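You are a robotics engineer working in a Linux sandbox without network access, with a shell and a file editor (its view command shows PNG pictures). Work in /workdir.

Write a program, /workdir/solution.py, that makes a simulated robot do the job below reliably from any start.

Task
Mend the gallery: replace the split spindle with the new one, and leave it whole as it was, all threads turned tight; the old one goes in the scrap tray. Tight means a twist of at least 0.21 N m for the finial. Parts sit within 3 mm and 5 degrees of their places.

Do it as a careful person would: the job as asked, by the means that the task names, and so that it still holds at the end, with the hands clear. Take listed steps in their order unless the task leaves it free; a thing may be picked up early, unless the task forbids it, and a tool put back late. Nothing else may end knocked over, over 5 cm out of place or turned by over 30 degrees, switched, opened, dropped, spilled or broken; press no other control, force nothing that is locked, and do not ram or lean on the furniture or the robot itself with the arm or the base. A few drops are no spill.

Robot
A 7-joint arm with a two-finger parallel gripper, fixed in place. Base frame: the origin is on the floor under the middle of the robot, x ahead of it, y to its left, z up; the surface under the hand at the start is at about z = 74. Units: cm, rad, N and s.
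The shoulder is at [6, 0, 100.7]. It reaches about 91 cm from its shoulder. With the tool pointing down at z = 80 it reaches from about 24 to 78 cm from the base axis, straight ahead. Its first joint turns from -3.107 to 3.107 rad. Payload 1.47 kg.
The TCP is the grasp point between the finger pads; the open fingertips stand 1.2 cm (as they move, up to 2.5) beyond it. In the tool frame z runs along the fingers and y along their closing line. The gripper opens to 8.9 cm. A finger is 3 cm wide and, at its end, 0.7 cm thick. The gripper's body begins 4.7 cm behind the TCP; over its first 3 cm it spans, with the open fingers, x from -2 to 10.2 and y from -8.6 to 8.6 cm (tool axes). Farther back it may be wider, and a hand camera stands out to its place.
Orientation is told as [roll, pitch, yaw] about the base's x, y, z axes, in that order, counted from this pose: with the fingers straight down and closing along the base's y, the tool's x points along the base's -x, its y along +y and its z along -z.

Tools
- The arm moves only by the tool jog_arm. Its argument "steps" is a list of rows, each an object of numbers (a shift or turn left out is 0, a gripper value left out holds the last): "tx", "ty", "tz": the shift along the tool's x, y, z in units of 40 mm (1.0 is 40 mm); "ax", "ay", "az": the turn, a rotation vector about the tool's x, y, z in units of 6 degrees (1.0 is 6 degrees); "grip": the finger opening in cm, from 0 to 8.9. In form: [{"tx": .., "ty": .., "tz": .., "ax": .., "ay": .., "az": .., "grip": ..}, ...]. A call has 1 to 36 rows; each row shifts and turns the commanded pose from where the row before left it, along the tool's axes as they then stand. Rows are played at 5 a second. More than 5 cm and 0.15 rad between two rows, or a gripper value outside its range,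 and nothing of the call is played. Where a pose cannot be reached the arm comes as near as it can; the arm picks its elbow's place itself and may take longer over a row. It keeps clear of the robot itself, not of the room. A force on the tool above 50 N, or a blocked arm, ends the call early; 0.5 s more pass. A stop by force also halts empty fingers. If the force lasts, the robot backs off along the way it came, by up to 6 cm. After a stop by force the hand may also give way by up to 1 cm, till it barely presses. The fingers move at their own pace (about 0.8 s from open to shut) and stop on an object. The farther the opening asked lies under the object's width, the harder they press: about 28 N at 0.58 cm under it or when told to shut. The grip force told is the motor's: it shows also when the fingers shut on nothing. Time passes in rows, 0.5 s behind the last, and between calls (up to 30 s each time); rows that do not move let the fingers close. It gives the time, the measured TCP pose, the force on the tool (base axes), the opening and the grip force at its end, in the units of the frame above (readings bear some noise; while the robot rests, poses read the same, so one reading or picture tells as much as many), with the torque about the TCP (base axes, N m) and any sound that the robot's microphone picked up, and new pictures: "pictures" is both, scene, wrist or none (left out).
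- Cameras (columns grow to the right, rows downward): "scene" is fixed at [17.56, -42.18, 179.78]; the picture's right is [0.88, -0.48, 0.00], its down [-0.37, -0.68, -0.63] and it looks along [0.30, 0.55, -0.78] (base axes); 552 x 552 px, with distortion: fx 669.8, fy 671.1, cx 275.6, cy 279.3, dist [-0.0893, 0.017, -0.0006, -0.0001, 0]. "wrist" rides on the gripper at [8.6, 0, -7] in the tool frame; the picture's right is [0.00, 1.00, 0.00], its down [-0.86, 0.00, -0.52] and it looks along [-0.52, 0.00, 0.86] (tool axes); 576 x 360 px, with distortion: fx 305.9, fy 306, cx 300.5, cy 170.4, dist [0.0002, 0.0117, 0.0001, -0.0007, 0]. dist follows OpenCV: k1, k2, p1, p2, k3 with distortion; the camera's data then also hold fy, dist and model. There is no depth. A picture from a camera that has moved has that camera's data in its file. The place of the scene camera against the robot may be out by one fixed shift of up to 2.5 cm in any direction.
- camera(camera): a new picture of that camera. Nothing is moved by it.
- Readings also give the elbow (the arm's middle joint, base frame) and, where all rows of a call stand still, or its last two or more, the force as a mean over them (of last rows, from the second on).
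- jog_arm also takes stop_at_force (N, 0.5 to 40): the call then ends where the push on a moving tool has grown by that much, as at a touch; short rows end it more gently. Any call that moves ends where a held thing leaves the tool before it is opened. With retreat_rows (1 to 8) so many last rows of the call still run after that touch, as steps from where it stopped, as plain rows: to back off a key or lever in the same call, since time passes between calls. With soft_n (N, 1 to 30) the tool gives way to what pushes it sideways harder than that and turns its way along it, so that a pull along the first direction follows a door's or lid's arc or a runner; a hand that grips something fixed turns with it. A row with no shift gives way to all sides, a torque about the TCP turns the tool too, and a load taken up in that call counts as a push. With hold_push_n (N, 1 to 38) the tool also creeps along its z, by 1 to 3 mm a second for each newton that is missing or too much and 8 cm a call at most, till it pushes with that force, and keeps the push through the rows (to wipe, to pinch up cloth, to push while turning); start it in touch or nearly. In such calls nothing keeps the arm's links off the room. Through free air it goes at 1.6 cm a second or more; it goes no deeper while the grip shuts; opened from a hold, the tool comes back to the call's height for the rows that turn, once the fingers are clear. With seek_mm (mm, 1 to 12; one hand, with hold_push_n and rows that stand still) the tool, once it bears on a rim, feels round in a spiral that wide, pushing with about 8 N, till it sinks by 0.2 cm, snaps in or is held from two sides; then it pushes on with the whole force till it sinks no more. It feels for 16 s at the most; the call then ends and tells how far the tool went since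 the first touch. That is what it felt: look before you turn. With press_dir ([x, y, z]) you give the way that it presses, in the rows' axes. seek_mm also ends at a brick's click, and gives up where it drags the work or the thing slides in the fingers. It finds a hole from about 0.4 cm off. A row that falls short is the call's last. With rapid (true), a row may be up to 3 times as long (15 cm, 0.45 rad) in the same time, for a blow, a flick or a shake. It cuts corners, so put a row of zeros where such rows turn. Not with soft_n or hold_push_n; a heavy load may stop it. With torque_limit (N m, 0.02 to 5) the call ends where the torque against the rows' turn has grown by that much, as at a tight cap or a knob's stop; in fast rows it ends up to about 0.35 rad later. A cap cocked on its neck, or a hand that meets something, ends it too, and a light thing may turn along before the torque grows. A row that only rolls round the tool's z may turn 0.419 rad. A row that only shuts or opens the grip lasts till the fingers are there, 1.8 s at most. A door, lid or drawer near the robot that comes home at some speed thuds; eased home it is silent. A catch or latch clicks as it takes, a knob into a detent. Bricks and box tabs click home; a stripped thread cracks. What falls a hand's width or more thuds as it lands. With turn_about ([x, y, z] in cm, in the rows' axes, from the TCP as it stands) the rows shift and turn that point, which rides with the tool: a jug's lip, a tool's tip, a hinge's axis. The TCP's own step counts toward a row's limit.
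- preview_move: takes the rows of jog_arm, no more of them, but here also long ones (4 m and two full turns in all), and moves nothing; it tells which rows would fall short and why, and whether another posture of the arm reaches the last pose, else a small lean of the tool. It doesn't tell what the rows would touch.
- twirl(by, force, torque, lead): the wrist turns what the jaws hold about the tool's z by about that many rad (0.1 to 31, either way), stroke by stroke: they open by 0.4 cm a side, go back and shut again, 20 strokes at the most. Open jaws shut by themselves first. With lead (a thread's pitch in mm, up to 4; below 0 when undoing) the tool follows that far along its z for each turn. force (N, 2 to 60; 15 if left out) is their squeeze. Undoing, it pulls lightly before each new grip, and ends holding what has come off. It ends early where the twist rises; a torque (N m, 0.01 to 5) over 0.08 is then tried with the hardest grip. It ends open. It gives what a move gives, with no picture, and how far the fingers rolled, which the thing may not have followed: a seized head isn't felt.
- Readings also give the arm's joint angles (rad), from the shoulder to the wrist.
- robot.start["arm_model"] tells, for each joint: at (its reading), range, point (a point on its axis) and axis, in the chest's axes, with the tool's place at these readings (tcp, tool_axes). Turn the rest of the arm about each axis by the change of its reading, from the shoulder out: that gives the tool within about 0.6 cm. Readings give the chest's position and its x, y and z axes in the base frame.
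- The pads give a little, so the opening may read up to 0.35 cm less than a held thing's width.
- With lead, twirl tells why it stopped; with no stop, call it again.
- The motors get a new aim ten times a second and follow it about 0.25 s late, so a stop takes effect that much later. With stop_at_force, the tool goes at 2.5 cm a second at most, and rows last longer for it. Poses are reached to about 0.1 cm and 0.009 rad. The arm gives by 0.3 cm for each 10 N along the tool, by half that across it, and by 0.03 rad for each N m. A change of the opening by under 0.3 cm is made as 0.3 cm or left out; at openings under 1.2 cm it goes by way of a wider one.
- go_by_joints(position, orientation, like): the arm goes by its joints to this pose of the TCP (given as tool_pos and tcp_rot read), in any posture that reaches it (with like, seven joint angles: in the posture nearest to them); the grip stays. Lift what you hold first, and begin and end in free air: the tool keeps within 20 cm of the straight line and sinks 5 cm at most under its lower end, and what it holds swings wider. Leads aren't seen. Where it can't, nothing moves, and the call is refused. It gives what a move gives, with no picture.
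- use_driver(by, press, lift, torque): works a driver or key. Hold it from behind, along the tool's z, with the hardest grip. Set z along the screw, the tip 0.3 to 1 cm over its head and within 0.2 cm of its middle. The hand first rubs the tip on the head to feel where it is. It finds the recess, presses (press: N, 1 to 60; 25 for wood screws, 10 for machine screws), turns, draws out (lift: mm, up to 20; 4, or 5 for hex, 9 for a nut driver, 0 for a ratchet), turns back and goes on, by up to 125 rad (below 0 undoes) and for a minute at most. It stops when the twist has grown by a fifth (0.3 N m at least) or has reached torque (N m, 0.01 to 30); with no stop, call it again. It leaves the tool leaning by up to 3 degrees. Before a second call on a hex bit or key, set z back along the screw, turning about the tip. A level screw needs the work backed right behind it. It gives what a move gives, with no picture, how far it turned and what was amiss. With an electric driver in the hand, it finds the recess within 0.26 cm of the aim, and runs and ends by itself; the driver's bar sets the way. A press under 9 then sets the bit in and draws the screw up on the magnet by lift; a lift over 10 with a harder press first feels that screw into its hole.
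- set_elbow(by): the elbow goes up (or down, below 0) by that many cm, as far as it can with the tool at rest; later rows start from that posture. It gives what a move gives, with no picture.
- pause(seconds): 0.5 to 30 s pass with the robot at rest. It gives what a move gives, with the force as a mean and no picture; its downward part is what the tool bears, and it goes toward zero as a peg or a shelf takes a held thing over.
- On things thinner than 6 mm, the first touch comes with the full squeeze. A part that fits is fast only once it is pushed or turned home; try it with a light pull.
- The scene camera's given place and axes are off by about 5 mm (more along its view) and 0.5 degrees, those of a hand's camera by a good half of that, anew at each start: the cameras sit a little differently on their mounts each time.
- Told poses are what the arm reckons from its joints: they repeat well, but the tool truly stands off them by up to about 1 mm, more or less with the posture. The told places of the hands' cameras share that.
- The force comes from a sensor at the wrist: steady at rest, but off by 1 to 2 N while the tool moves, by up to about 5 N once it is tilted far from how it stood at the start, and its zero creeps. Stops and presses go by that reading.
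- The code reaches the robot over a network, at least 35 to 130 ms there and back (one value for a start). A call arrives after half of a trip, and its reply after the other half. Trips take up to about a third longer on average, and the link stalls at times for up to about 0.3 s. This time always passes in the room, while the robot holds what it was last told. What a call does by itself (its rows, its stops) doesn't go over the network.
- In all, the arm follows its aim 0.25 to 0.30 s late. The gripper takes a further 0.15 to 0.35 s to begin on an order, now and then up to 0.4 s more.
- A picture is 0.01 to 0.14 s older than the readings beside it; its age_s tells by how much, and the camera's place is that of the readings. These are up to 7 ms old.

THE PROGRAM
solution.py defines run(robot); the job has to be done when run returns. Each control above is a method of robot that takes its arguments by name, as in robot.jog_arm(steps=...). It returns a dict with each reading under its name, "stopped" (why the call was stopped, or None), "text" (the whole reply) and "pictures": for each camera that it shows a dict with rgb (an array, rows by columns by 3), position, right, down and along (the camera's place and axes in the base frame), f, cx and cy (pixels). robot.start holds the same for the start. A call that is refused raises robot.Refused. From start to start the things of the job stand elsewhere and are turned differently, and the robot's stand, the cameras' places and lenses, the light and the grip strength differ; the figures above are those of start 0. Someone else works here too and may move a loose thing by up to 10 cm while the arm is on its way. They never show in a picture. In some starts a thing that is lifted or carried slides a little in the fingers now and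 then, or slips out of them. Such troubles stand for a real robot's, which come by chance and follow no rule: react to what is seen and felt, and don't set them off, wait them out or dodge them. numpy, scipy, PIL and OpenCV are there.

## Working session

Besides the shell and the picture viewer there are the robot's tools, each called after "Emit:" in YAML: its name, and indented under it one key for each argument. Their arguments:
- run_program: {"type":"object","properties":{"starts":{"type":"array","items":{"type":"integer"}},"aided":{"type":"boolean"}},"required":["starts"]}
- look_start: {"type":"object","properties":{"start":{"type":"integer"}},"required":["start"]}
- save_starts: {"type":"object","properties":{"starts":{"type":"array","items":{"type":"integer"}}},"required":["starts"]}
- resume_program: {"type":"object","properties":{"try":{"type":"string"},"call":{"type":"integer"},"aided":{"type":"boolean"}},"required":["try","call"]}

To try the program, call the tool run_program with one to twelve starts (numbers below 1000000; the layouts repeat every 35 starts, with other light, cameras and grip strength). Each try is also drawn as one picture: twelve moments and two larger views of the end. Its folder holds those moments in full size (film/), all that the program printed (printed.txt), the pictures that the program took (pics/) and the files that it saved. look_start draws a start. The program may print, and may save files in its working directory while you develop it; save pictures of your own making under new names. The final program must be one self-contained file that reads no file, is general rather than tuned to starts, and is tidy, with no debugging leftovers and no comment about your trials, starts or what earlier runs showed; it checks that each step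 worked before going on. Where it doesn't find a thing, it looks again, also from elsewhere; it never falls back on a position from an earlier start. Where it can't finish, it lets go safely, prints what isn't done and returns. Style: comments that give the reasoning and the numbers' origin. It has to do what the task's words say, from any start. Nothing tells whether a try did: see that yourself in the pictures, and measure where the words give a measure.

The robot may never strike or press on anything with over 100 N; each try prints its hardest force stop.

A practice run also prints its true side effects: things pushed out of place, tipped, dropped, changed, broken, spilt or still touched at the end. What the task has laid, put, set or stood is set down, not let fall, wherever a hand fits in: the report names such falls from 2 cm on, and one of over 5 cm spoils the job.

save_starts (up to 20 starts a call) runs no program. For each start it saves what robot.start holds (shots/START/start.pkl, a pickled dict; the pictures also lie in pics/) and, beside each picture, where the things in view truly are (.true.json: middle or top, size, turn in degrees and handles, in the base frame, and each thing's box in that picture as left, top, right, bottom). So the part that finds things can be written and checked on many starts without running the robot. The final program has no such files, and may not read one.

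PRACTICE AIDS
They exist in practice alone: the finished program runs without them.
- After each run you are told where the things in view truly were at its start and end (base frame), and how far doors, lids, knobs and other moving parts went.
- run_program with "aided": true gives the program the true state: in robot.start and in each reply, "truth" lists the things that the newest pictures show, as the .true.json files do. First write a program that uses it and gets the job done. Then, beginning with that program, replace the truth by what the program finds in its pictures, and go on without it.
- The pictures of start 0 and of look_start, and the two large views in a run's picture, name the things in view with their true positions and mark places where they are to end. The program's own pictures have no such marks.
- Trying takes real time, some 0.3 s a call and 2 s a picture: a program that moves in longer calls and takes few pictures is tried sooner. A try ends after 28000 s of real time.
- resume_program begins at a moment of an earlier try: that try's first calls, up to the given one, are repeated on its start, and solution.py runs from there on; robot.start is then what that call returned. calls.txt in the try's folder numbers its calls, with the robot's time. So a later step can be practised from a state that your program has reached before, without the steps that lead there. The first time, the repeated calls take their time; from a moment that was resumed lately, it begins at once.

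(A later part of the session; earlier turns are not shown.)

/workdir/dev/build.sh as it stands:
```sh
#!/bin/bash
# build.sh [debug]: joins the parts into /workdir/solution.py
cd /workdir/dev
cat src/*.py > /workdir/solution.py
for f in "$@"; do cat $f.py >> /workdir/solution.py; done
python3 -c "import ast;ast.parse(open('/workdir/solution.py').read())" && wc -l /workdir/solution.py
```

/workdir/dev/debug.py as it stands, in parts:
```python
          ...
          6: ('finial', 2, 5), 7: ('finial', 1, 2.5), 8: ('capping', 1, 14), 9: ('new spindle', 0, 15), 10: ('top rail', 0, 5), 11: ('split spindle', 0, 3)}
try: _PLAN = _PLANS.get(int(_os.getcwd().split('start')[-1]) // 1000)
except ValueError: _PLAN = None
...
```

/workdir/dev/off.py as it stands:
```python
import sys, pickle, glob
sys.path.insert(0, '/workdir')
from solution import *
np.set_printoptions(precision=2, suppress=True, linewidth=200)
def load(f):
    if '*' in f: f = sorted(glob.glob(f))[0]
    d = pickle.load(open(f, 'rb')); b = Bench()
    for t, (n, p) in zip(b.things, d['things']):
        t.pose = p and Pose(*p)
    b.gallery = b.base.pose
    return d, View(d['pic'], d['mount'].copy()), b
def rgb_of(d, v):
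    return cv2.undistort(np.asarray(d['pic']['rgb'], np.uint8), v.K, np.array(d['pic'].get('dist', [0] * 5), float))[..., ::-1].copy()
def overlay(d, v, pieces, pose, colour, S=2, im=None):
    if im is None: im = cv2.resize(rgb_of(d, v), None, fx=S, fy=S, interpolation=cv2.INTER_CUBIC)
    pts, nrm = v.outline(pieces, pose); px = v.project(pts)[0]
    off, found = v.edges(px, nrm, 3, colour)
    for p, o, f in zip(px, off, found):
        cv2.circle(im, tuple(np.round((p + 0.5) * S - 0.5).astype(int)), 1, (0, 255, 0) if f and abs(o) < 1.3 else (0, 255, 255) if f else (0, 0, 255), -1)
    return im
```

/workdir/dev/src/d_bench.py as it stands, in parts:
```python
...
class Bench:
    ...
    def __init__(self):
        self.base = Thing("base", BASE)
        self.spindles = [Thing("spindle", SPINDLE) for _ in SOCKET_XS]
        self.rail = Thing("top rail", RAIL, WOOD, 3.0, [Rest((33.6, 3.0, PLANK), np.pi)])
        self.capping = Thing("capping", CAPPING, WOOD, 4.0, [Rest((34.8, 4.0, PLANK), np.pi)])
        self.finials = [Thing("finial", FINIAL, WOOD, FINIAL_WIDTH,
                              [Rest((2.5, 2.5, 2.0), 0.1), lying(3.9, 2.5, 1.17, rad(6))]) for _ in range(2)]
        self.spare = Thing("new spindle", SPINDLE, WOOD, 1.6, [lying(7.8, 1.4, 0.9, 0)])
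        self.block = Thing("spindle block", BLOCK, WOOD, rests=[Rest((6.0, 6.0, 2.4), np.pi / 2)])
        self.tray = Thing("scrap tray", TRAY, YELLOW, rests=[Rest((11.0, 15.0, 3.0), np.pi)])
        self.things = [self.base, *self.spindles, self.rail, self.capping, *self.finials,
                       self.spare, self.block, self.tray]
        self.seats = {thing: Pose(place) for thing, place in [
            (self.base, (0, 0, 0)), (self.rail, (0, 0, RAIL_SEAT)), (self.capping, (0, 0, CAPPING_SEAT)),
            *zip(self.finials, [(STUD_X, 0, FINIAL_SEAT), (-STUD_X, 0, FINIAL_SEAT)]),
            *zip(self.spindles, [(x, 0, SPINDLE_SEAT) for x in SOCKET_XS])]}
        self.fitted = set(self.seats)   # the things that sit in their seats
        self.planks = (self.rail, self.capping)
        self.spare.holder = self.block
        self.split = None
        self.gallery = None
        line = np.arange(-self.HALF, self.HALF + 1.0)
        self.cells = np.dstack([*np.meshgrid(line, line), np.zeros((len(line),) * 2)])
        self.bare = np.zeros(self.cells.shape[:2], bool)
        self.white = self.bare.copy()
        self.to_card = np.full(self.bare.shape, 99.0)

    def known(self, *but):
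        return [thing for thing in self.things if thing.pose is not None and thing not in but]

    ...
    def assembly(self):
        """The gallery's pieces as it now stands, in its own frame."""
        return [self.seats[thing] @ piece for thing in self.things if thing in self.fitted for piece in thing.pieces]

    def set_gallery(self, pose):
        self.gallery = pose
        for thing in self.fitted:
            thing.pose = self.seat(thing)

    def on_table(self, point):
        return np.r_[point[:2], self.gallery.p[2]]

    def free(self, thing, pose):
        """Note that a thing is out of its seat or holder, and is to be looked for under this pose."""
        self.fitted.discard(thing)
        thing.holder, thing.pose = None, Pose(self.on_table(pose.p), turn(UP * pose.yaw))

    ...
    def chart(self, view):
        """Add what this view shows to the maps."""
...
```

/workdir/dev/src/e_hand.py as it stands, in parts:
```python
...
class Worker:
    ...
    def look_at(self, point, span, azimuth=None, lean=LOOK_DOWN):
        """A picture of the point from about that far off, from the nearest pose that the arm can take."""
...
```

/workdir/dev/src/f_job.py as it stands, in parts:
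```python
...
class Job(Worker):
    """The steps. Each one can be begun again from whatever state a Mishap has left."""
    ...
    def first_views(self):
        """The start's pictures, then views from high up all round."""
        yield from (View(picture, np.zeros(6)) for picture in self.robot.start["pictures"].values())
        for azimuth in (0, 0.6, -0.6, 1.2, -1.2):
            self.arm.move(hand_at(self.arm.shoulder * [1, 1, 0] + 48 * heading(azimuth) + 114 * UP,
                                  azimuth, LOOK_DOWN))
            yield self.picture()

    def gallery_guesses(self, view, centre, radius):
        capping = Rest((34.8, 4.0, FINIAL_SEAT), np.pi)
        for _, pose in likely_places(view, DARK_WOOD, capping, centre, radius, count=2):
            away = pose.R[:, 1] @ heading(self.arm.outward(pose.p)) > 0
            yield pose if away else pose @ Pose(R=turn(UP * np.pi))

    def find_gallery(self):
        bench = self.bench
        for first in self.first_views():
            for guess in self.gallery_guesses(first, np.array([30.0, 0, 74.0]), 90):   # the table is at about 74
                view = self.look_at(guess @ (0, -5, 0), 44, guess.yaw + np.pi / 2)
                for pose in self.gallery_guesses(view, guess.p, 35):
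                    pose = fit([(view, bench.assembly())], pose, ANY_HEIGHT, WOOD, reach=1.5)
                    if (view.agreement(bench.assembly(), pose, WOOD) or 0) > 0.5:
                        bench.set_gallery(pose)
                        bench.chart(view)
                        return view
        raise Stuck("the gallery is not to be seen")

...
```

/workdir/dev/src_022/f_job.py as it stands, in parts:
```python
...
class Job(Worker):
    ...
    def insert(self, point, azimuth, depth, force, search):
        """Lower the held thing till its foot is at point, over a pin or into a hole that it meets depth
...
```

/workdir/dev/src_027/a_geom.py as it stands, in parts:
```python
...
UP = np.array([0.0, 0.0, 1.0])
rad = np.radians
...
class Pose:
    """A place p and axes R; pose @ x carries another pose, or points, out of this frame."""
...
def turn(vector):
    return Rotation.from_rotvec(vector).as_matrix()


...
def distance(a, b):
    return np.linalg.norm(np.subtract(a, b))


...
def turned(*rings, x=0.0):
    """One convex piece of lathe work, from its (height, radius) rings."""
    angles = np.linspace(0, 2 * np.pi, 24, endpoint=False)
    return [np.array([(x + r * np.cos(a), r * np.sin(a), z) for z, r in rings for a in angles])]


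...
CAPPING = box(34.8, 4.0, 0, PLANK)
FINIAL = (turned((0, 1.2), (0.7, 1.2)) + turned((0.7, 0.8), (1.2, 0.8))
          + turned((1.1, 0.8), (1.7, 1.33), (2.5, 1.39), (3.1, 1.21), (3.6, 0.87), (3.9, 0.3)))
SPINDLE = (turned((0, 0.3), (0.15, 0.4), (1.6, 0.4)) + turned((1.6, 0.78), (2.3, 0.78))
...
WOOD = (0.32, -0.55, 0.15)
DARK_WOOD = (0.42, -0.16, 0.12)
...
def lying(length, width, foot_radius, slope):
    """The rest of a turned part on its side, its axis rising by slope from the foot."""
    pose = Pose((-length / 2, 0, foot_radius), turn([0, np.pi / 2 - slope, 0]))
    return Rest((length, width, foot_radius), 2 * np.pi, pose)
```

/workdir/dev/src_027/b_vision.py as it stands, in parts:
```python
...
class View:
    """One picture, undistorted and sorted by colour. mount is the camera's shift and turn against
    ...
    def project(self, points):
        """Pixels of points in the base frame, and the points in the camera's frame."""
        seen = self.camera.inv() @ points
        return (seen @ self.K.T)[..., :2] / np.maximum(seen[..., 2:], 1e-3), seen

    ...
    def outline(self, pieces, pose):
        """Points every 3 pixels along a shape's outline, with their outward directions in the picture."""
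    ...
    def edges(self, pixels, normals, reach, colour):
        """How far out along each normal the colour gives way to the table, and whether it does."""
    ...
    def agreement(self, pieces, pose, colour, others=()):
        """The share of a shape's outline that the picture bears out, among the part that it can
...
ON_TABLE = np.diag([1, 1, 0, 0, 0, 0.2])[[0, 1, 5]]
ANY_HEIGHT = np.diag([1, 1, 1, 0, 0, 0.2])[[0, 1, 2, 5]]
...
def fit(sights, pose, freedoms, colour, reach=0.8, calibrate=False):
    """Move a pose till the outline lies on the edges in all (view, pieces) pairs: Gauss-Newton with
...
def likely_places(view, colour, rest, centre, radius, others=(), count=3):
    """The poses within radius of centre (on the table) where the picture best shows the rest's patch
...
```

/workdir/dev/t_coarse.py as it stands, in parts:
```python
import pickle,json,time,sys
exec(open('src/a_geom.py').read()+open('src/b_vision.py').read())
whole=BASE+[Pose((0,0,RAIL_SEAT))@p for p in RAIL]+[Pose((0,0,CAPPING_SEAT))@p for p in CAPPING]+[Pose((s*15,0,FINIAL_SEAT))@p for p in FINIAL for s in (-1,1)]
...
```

View /tmp/m.png

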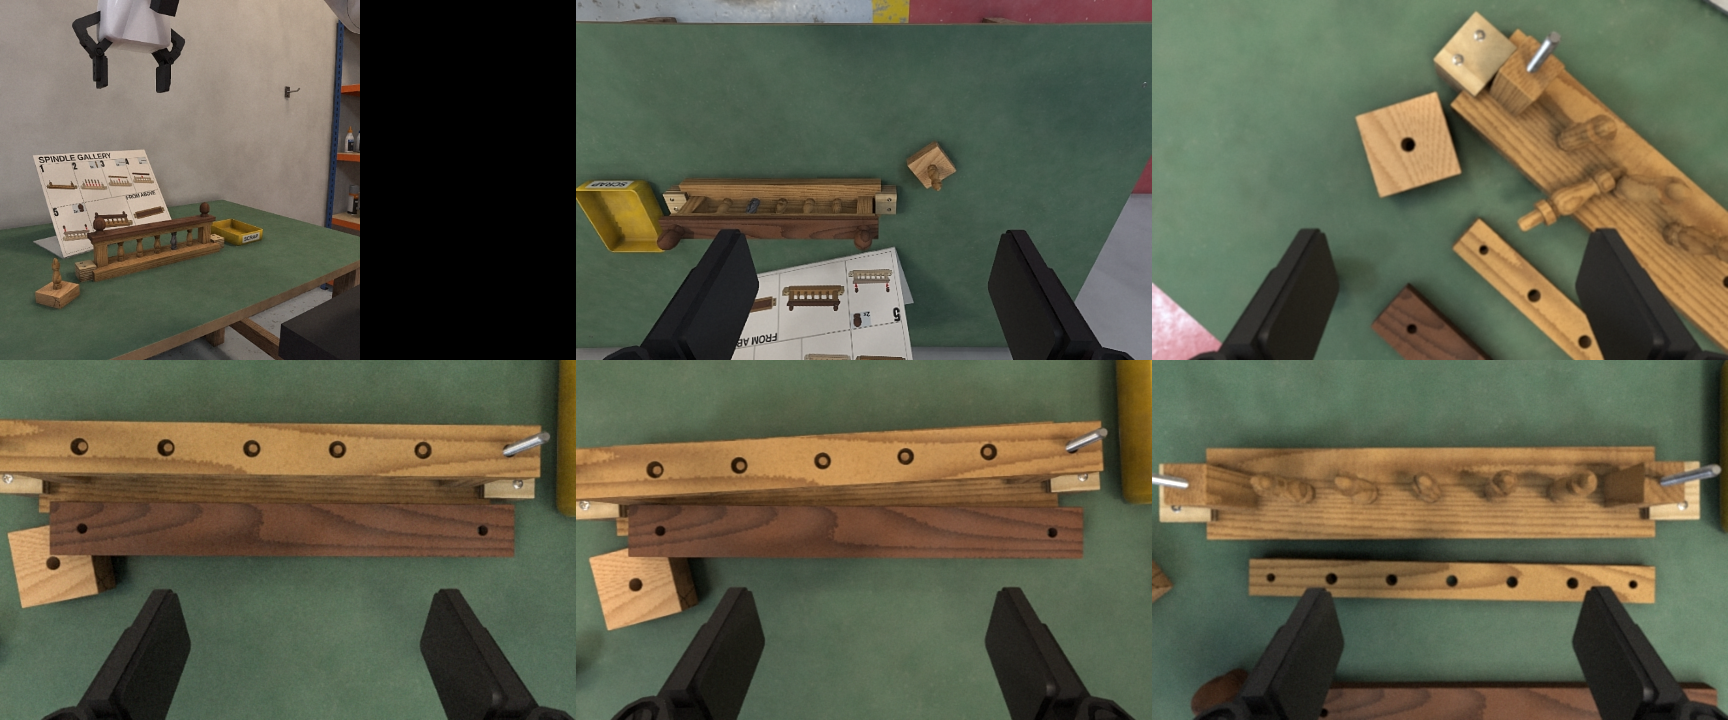

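```bash
cd /workdir/dev; ./build.sh >/dev/null; cat > /tmp/t1.py <<'E'
import sys; sys.path.insert(0,'/workdir/dev')
from off import *
fs=[f for f in sorted(glob.glob('/workdir/runs/029_start7033/v*screw_on*.pkl'))]
ims=[]
for f in fs[2:8]:
    d,v,b=load(f); t=b.finials[1]
    pose=fit([(v,t.pieces)],t.pose,ON_TABLE,WOOD)
    S=5; im=overlay(d,v,t.pieces,pose,WOOD,S=S); c=(v.project(pose@t.middle)[0]*S).astype(int)
    im=np.pad(im,((250,250),(250,250),(0,0)))[c[1]:c[1]+500,c[0]:c[0]+500]
    print(f[-40:],v.agreement(t.pieces,pose,WOOD,b.known(t))); ims.append(im)
cv2.imwrite('/tmp/m.png',np.vstack([np.hstack(ims[:3]),np.hstack(ims[3:6])]))
E
python3 /tmp/t1.py; cd ../runs; grep -l "held thing left" */printed.txt */log.txt 2>/dev/null | cut -d/ -f1 | sort -u | tr '\n' ' '
```

```text
v021_screw_on_take_find_look_down_on.pkl 0.8360655737704918
9_start7033/v022_screw_on_take_stays.pkl 0.971830985915493
v023_screw_on_take_find_look_down_on.pkl 0.42857142857142855
9_start7033/v024_screw_on_take_stays.pkl 0.7922077922077922
v025_screw_on_take_find_look_down_on.pkl 0.8032786885245902
9_start7033/v026_screw_on_take_stays.pkl 0.7532467532467533
015_start11 015_start13 015_start23 015_start5 022_start13 022_start6 027_start25 027_start26 029_start2027 029_start24 
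```

View /tmp/m.png

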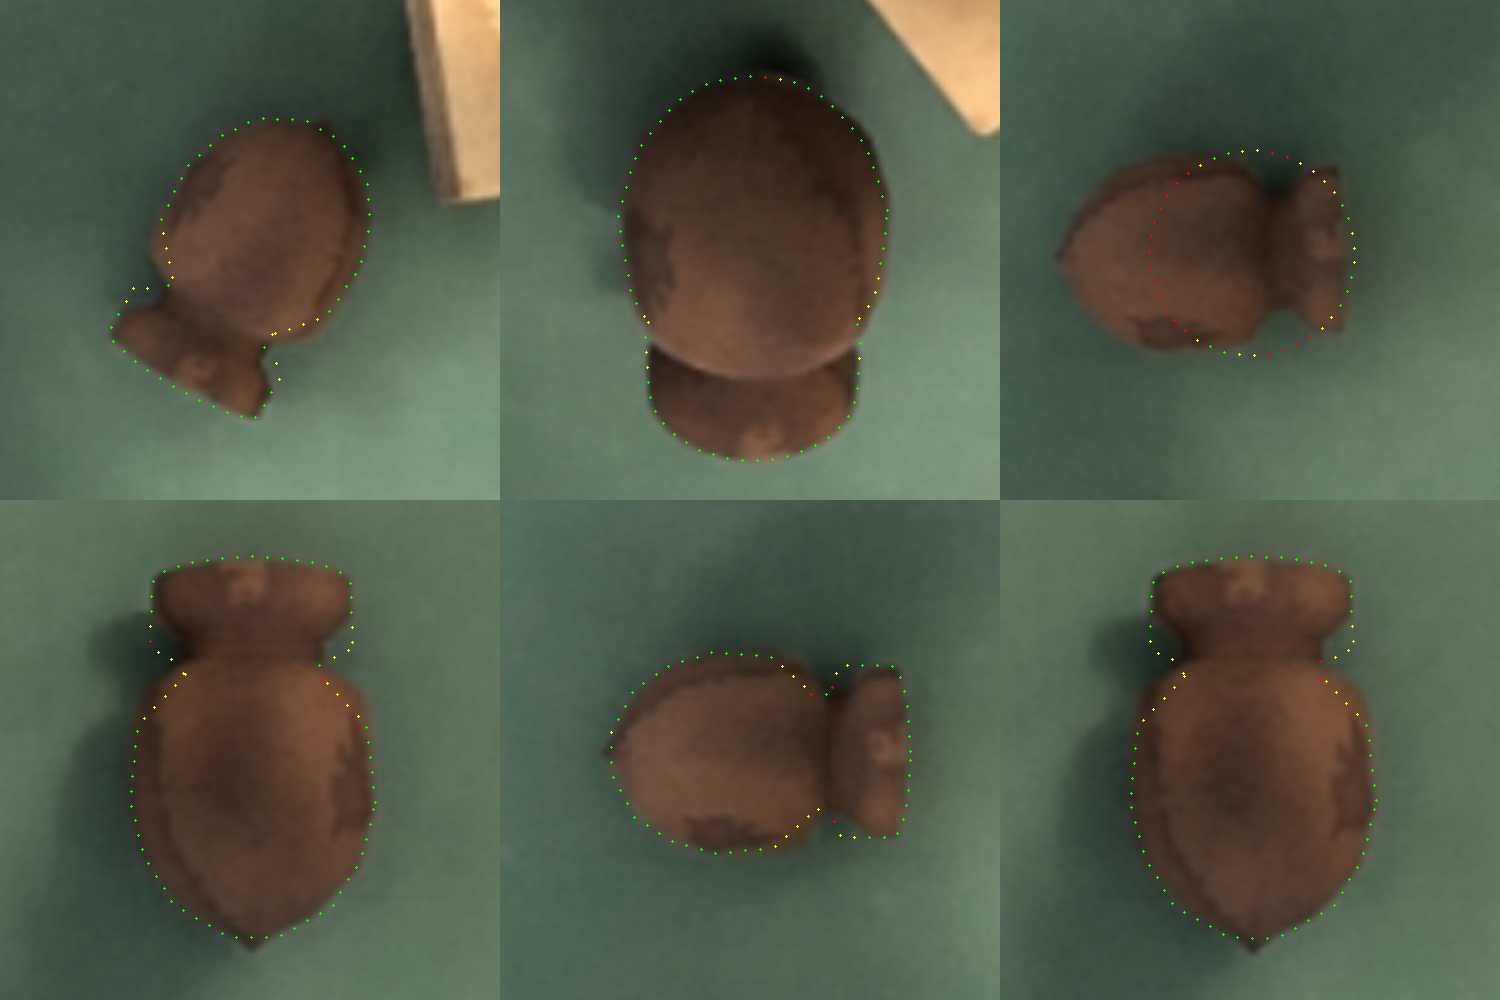

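```bash
cd /workdir/dev; cat > /tmp/t1.py <<'E'
import sys; sys.path.insert(0,'/workdir/dev')
from off import *
from scipy.optimize import minimize
fs=[f for f in sorted(glob.glob('/workdir/runs/029_start7033/v*screw_on*.pkl'))][2:12]
data=[load(f) for f in fs]
def model(x):
    return (turned((0,x[0]),(x[1],x[0]),(x[2],x[3]))+turned((x[2],x[3]),(1.2,x[3]))+turned((x[4],x[3]),(x[5],x[6]),(2.0,x[7]),(2.5,x[8]),(3.1,x[9]),(3.6,x[10]),(x[11],0.1)))
x0=np.array([1.2,0.35,0.85,0.85,1.05,1.35,1.25,1.39,1.39,1.21,0.8,4.0])
rest=lying(3.9,2.5,1.2,rad(2))
poses=[]
for d,v,b in data:
    t=b.finials[1]; best=None
    for _,g in likely_places(v,DARK_WOOD,rest,b.on_table(t.pose.p),8):
        p=fit([(v,model(x0))],g,ON_TABLE,WOOD); a=v.agreement(model(x0),p,WOOD) or 0
        if best is None or a>best[0]: best=(a,p)
    poses.append(best[1]); print(round(best[0],2),end=' ')
def cost(x):
    c=0
    for (d,v,b),p in zip(data,poses):
        pts,n=v.outline(model(x),p); off,f=v.edges(v.project(pts)[0],n,4,WOOD); c+=np.mean(np.minimum(off[f]**2,6))
    return c/len(data)
x=x0.copy()
for it in range(3):
    r=minimize(cost,x,method='Powell',bounds=[(a-0.25,a+0.25) for a in x0],options=dict(maxiter=1,xtol=0.02)); x=r.x
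    poses=[fit([(v,model(x))],p,ON_TABLE,WOOD) for (d,v,b),p in zip(data,poses)]
    print(x,r.fun,[round(v.agreement(model(x),p,WOOD) or 0,2) for (d,v,b),p in zip(data,poses)])
E
python3 /tmp/t1.py; cd ../runs; for r in 015_start11 015_start13 015_start23 015_start5 022_start13 022_start6; do echo "== $r"; grep -h -B3 "held thing left" $r/log.txt $r/printed.txt 2>/dev/null | cut -c1-150 | head -5; done
```

```text
0.98 0.96 1.0 1.0 1.0 0.99 1.0 1.0 1.0 1.0 [1.17 0.3  0.8  0.86 0.98 1.31 1.32 1.42 1.42 1.26 0.84 3.99] 0.16743283337902706 [np.float64(1.0), np.float64(0.99), np.float64(1.0), np.float64(1.0), np.float64(1.0), np.float64(1.0), np.float64(1.0), np.float64(1.0), np.float64(1.0), np.float64(1.0)]
[1.17 0.28 0.72 0.85 1.01 1.29 1.31 1.42 1.41 1.25 0.85 3.98] 0.1328878235874454 [np.float64(1.0), np.float64(0.99), np.float64(1.0), np.float64(1.0), np.float64(1.0), np.float64(1.0), np.float64(1.0), np.float64(1.0), np.float64(1.0), np.float64(1.0)]
[1.17 0.41 0.69 0.85 1.03 1.32 1.31 1.42 1.41 1.25 0.85 3.98] 0.1112095482388579 [np.float64(1.0), np.float64(1.0), np.float64(1.0), np.float64(1.0), np.float64(1.0), np.float64(1.0), np.float64(1.0), np.float64(1.0), np.float64(1.0), np.float64(1.0)]
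== 015_start11
  #120 picture v010__note
TRUTH [('spindle', [48.0, 46.0, 78.5], -90.0, 0), ('spindle', [48.0, 41.0, 78.5], -90.0, 0), ('spindle', [48.0, 36.0, 78.5], -90.0, 0), ('spindle', [5
> park 120 226.500
  #121 jog_arm 27  229.000 [44.32, 51.4, 90.1] F [0.2, -0.1, 0.1] M [-0.01, 0.02, 0.01] gap 0.000 22.900 q [-1.8, -0.7, 2.5, 1.3, 0.4, 1.2, -2.0] ['st
TEXT 121 229.000 ['stopped in row 8: the held thing left the tool; the commanded pose is now the measured one']
== 015_start13
  #157 picture v010__note
TRUTH [('spindle', [58.0, 46.0, 78.5], -90.0, 0), ('spindle', [58.0, 41.0, 78.5], -90.0, 0), ('spindle', [58.0, 36.0, 78.5], -90.0, 0), ('spindle', [4
> park 157 329.200
  #158 jog_arm 17  330.700 [57.43, 51.34, 91.53] F [0.3, -0.1, 0.7] M [-0.01, 0.04, 0.03] gap 0.000 16.700 q [0.2, 1.2, 1.1, 0.9, -0.7, 1.3, -0.8] ['s
TEXT 158 330.700 ['stopped in row 3: the held thing left the tool; the commanded pose is now the measured one']
== 015_start23
  #165 picture v010__note
TRUTH [('spindle', [63.0, 41.0, 78.5], -90.0, 0), ('spindle', [63.0, 36.0, 78.5], -90.0, 0), ('spindle', [63.0, 31.0, 78.5], -90.0, 0), ('spindle', [6
> park 165 351.400
  #166 jog_arm 17  353.800 [57.01, 46.7, 90.14] F [0.5, -0.7, 0.4] M [0.07, 0.07, 0.03] gap 0.000 22.600 q [0.1, 0.8, 0.9, 1.4, -0.6, 0.8, -0.3] ['sto
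TEXT 166 353.800 ['stopped in row 7: the held thing left the tool; the commanded pose is now the measured one']
== 015_start5
  #161 jog_arm 17  335.600 [57.86, 50.12, 89.44] F [-8.8, -12.3, 3.2] M [-0.3, 0.13, 0.03] gap 2.560 28.000 q [0.2, 0.9, 0.8, 1.2, -0.5, 0.9, -0.7] ['
TEXT 161 335.600 ['stops so far: 1, the hardest at 62 N', 'stopped in row 6: the force on the tool passed its limit at 62 N (the readings are from aft
HAND 161 335.600 finial off [-0.01  0.    1.72] tilt 0 3
  #162 jog_arm 2  336.700 [57.62, 50.42, 92.89] F [0.0, 0.8, -0.2] M [-0.08, 0.0, 0.01] gap 0.000 23.000 q [0.2, 0.9, 0.8, 1.2, -0.5, 1.0, -0.7] ['sto
TEXT 162 336.700 ['stops so far: 1, the hardest at 62 N', 'stopped in row 2: the held thing left the tool; the commanded pose is now the measured one'
== 022_start13
  #684 picture v025__note
TRUTH [('spindle', [58.0, 46.0, 78.5], -90.0, 0), ('spindle', [58.0, 41.0, 78.5], -90.0, 0), ('spindle', [58.0, 36.0, 78.5], -90.0, 0), ('spindle', [5
> park 684 1046.400
  #685 jog_arm 11  1047.800 [53.82, 54.24, 87.5] F [0.6, -0.9, 0.2] M [0.11, 0.08, 0.06] gap 0.000 17.100 q [0.5, 0.8, 0.4, 1.3, -0.1, 0.8, -0.7] ['st
TEXT 685 1047.800 ['stopped in row 3: the held thing left the tool; the commanded pose is now the measured one']
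== 022_start6
INSERT top rail 1.740 -0.170 0.000
  #239 jog_arm 5  440.800 [52.66, 35.86, 86.67] F [2.8, 8.6, -21.0] M [0.32, -0.12, 0.46] gap 3.000 27.700 q [0.2, 0.6, 0.5, 1.6, -0.3, 1.0, -0.7] 
HAND 239 440.800 top rail off [-0.01 -0.04 -0.03] tilt 9 1
  #240 jog_arm 1  441.900 [53.34, 36.03, 89.89] F [-0.1, -0.5, 0.2] M [0.07, -0.01, -0.01] gap 0.000 20.500 q [0.2, 0.5, 0.5, 1.6, -0.3, 1.1, -0.7] ['
TEXT 240 441.900 ['stopped in row 1: the held thing left the tool; the commanded pose is now the measured one']
```

```bash
cd /workdir/dev; python3 - <<'E'
def sub(f, a, b):
    s = open(f).read(); assert s.count(a) == 1, (f, s.count(a), a); open(f, 'w').write(s.replace(a, b))
A, D, F = 'src/a_geom.py', 'src/d_bench.py', 'src/f_job.py'
sub(A, '''FINIAL = (turned((0, 1.2), (0.7, 1.2)) + turned((0.7, 0.8), (1.2, 0.8))
          + turned((1.1, 0.8), (1.7, 1.33), (2.5, 1.39), (3.1, 1.21), (3.6, 0.87), (3.9, 0.3)))''',
'''FINIAL = (turned((0, 1.18), (0.35, 1.18), (0.75, 0.85)) + turned((0.75, 0.85), (1.05, 0.85))
          + turned((1.05, 0.85), (1.3, 1.3), (2.0, 1.41), (2.5, 1.41), (3.1, 1.25), (3.6, 0.85), (3.95, 0.1)))''')
sub(D, 'lying(3.9, 2.5, 1.17, rad(6))', 'lying(3.9, 2.5, 1.2, rad(2))')
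sub(D, '''        thing.holder, thing.pose = None, Pose(self.on_table(pose.p), turn(UP * pose.yaw))''',
'''        thing.holder = None
        thing.pose = Pose(self.on_table(pose @ thing.middle), turn(UP * pose.yaw)) @ thing.rests[0].pose''')
sub(F, '''        """The start's pictures, then views from high up all round."""
        yield from (View(picture, np.zeros(6)) for picture in self.robot.start["pictures"].values())''',
'''        """The start's pictures, then views from high up all round."""
        yield from (View(self.robot.start["pictures"][camera], np.zeros(6)) for camera in ("wrist", "scene"))''')
sub(F, '''        bench = self.bench
        for first in self.first_views():
            for guess in self.gallery_guesses(first, np.array([30.0, 0, 74.0]), 90):   # the table is at about 74
                view = self.look_at(guess @ (0, -5, 0), 44, guess.yaw + np.pi / 2)
                for pose in self.gallery_guesses(view, guess.p, 35):
                    pose = fit([(view, bench.assembly())], pose, ANY_HEIGHT, WOOD, reach=1.5)
                    if (view.agreement(bench.assembly(), pose, WOOD) or 0) > 0.5:
                        bench.set_gallery(pose)
                        bench.chart(view)
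                        return view
''', '''        """A part of the gallery fits anywhere along it, so only a look aimed right at it counts."""
        bench, pieces = self.bench, self.bench.assembly()
        for first in self.first_views():
            for guess in self.gallery_guesses(first, np.array([30.0, 0, 74.0]), 90):   # the table is at about 74
                for _ in range(3):
                    view = self.look_at(guess @ (0, -5, 0), 44, guess.yaw + np.pi / 2)
                    poses = [fit([(view, pieces)], pose, ANY_HEIGHT, WOOD, reach=1.5)
                             for pose in self.gallery_guesses(view, guess.p, 35)]
                    scores = [view.agreement(pieces, pose, WOOD) or 0 for pose in poses]
                    if max(scores, default=0) < 0.5:
                        break
                    aimed, guess = guess, poses[int(np.argmax(scores))]
                    if distance(aimed.p, guess.p) < 6 and distance(aimed.R, guess.R) < 0.2:
                        bench.set_gallery(guess)
                        bench.chart(view)
                        return view
''')
E
./build.sh
```

```text
1369 /workdir/solution.py
```

Emit:
save_starts:
  starts: [1000,1001,1002,1003,1004,1005,1006,1007,1008,1009,1010,1011,1012,1013,1014,1015,1016,1017,1018,1019]

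```text
shots/1000: start.pkl, pics/000_scene.true.json, pics/000_wrist.true.json
shots/1001: start.pkl, pics/000_scene.true.json, pics/000_wrist.true.json
shots/1002: start.pkl, pics/000_scene.true.json, pics/000_wrist.true.json
shots/1003: start.pkl, pics/000_scene.true.json, pics/000_wrist.true.json
shots/1004: start.pkl, pics/000_scene.true.json, pics/000_wrist.true.json
shots/1005: start.pkl, pics/000_scene.true.json, pics/000_wrist.true.json
shots/1006: start.pkl, pics/000_scene.true.json, pics/000_wrist.true.json
shots/1007: start.pkl, pics/000_scene.true.json, pics/000_wrist.true.json
shots/1008: start.pkl, pics/000_scene.true.json, pics/000_wrist.true.json
shots/1009: start.pkl, pics/000_scene.true.json, pics/000_wrist.true.json
shots/1010: start.pkl, pics/000_scene.true.json, pics/000_wrist.true.json
shots/1011: start.pkl, pics/000_scene.true.json, pics/000_wrist.true.json
shots/1012: start.pkl, pics/000_scene.true.json, pics/000_wrist.true.json
shots/1013: start.pkl, pics/000_scene.true.json, pics/000_wrist.true.json
shots/1014: start.pkl, pics/000_scene.true.json, pics/000_wrist.true.json
shots/1015: start.pkl, pics/000_scene.true.json, pics/000_wrist.true.json
shots/1016: start.pkl, pics/000_scene.true.json, pics/000_wrist.true.json
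shots/1017: start.pkl, pics/000_scene.true.json, pics/000_wrist.true.json
shots/1018: start.pkl, pics/000_scene.true.json, pics/000_wrist.true.json
shots/1019: start.pkl, pics/000_scene.true.json, pics/000_wrist.true.json
```

```bash
cd /workdir/dev; cat > /tmp/t1.py <<'E'
import sys,json,os; sys.path.insert(0,'/workdir/dev')
from off import *
class R: pass
for s in sorted(map(int,os.listdir('/workdir/shots'))):
    st=pickle.load(open(f'/workdir/shots/{s}/start.pkl','rb')); r=R(); r.start=st; j=Job(r)
    tr=[t for c in ('scene','wrist') for t in (lambda x: x if isinstance(x,list) else x.get('things',x))(json.load(open(f'/workdir/shots/{s}/pics/000_{c}.true.json'))) if t['name']=='capping']
    c=np.array(tr[0].get('centre',tr[0].get('middle'))) if tr else None
    out=[]
    for cam in ('wrist','scene'):
        v=View(st['pictures'][cam],np.zeros(6)); g=list(j.gallery_guesses(v,np.array([30.,0,74]),90))
        out.append([(round(distance(p.p[:2],c[:2])),round(np.degrees(p.yaw)+90)) for p in g])
    if not(out[0] and out[0][0][0]<4 and abs(out[0][0][1])<5): print(s,out,sorted(st['pictures']))
print('done')
E
python3 /tmp/t1.py; sed -i 's#// 1000)#// 1000 - 100)#' debug.py; ./build.sh debug
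```

```text
2 [[(4, -47), (13, -56)], [(3, -45), (20, -41)]] ['scene', 'wrist']
3 [[(4, -1)], [(1, -1), (18, 1)]] ['scene', 'wrist']
6 [[(19, -11), (0, -1)], [(2, -1), (38, 163)]] ['scene', 'wrist']
7 [[(8, -41)], [(3, -45), (16, -47)]] ['scene', 'wrist']
10 [[(1, -45), (17, -45)], [(2, -45), (18, -41)]] ['scene', 'wrist']
16 [[], [(2, -1), (20, -1)]] ['scene', 'wrist']
20 [[(0, -45), (17, -47)], [(2, -45), (17, -45)]] ['scene', 'wrist']
22 [[(0, -45)], [(2, -45), (19, -45)]] ['scene', 'wrist']
26 [[(5, 1)], [(2, -1), (16, 1)]] ['scene', 'wrist']
37 [[(1, -47)], [(1, -47), (17, -45)]] ['scene', 'wrist']
38 [[], [(1, -1), (19, 1)]] ['scene', 'wrist']
1000 [[(1, -45), (17, -45)], [(2, -45), (36, -47)]] ['scene', 'wrist']
1002 [[(1, -47), (18, -45)], [(3, -45), (16, -43)]] ['scene', 'wrist']
1006 [[(4, -1)], [(2, -1), (19, 5)]] ['scene', 'wrist']
1015 [[(4, 1), (14, 1)], [(3, -1), (18, 1)]] ['scene', 'wrist']
1017 [[(7, -52), (11, -45)], [(2, -45), (19, -45)]] ['scene', 'wrist']
1018 [[(4, 1), (21, -7)], [(3, -1), (20, 1)]] ['scene', 'wrist']
done
1503 /workdir/solution.py
```

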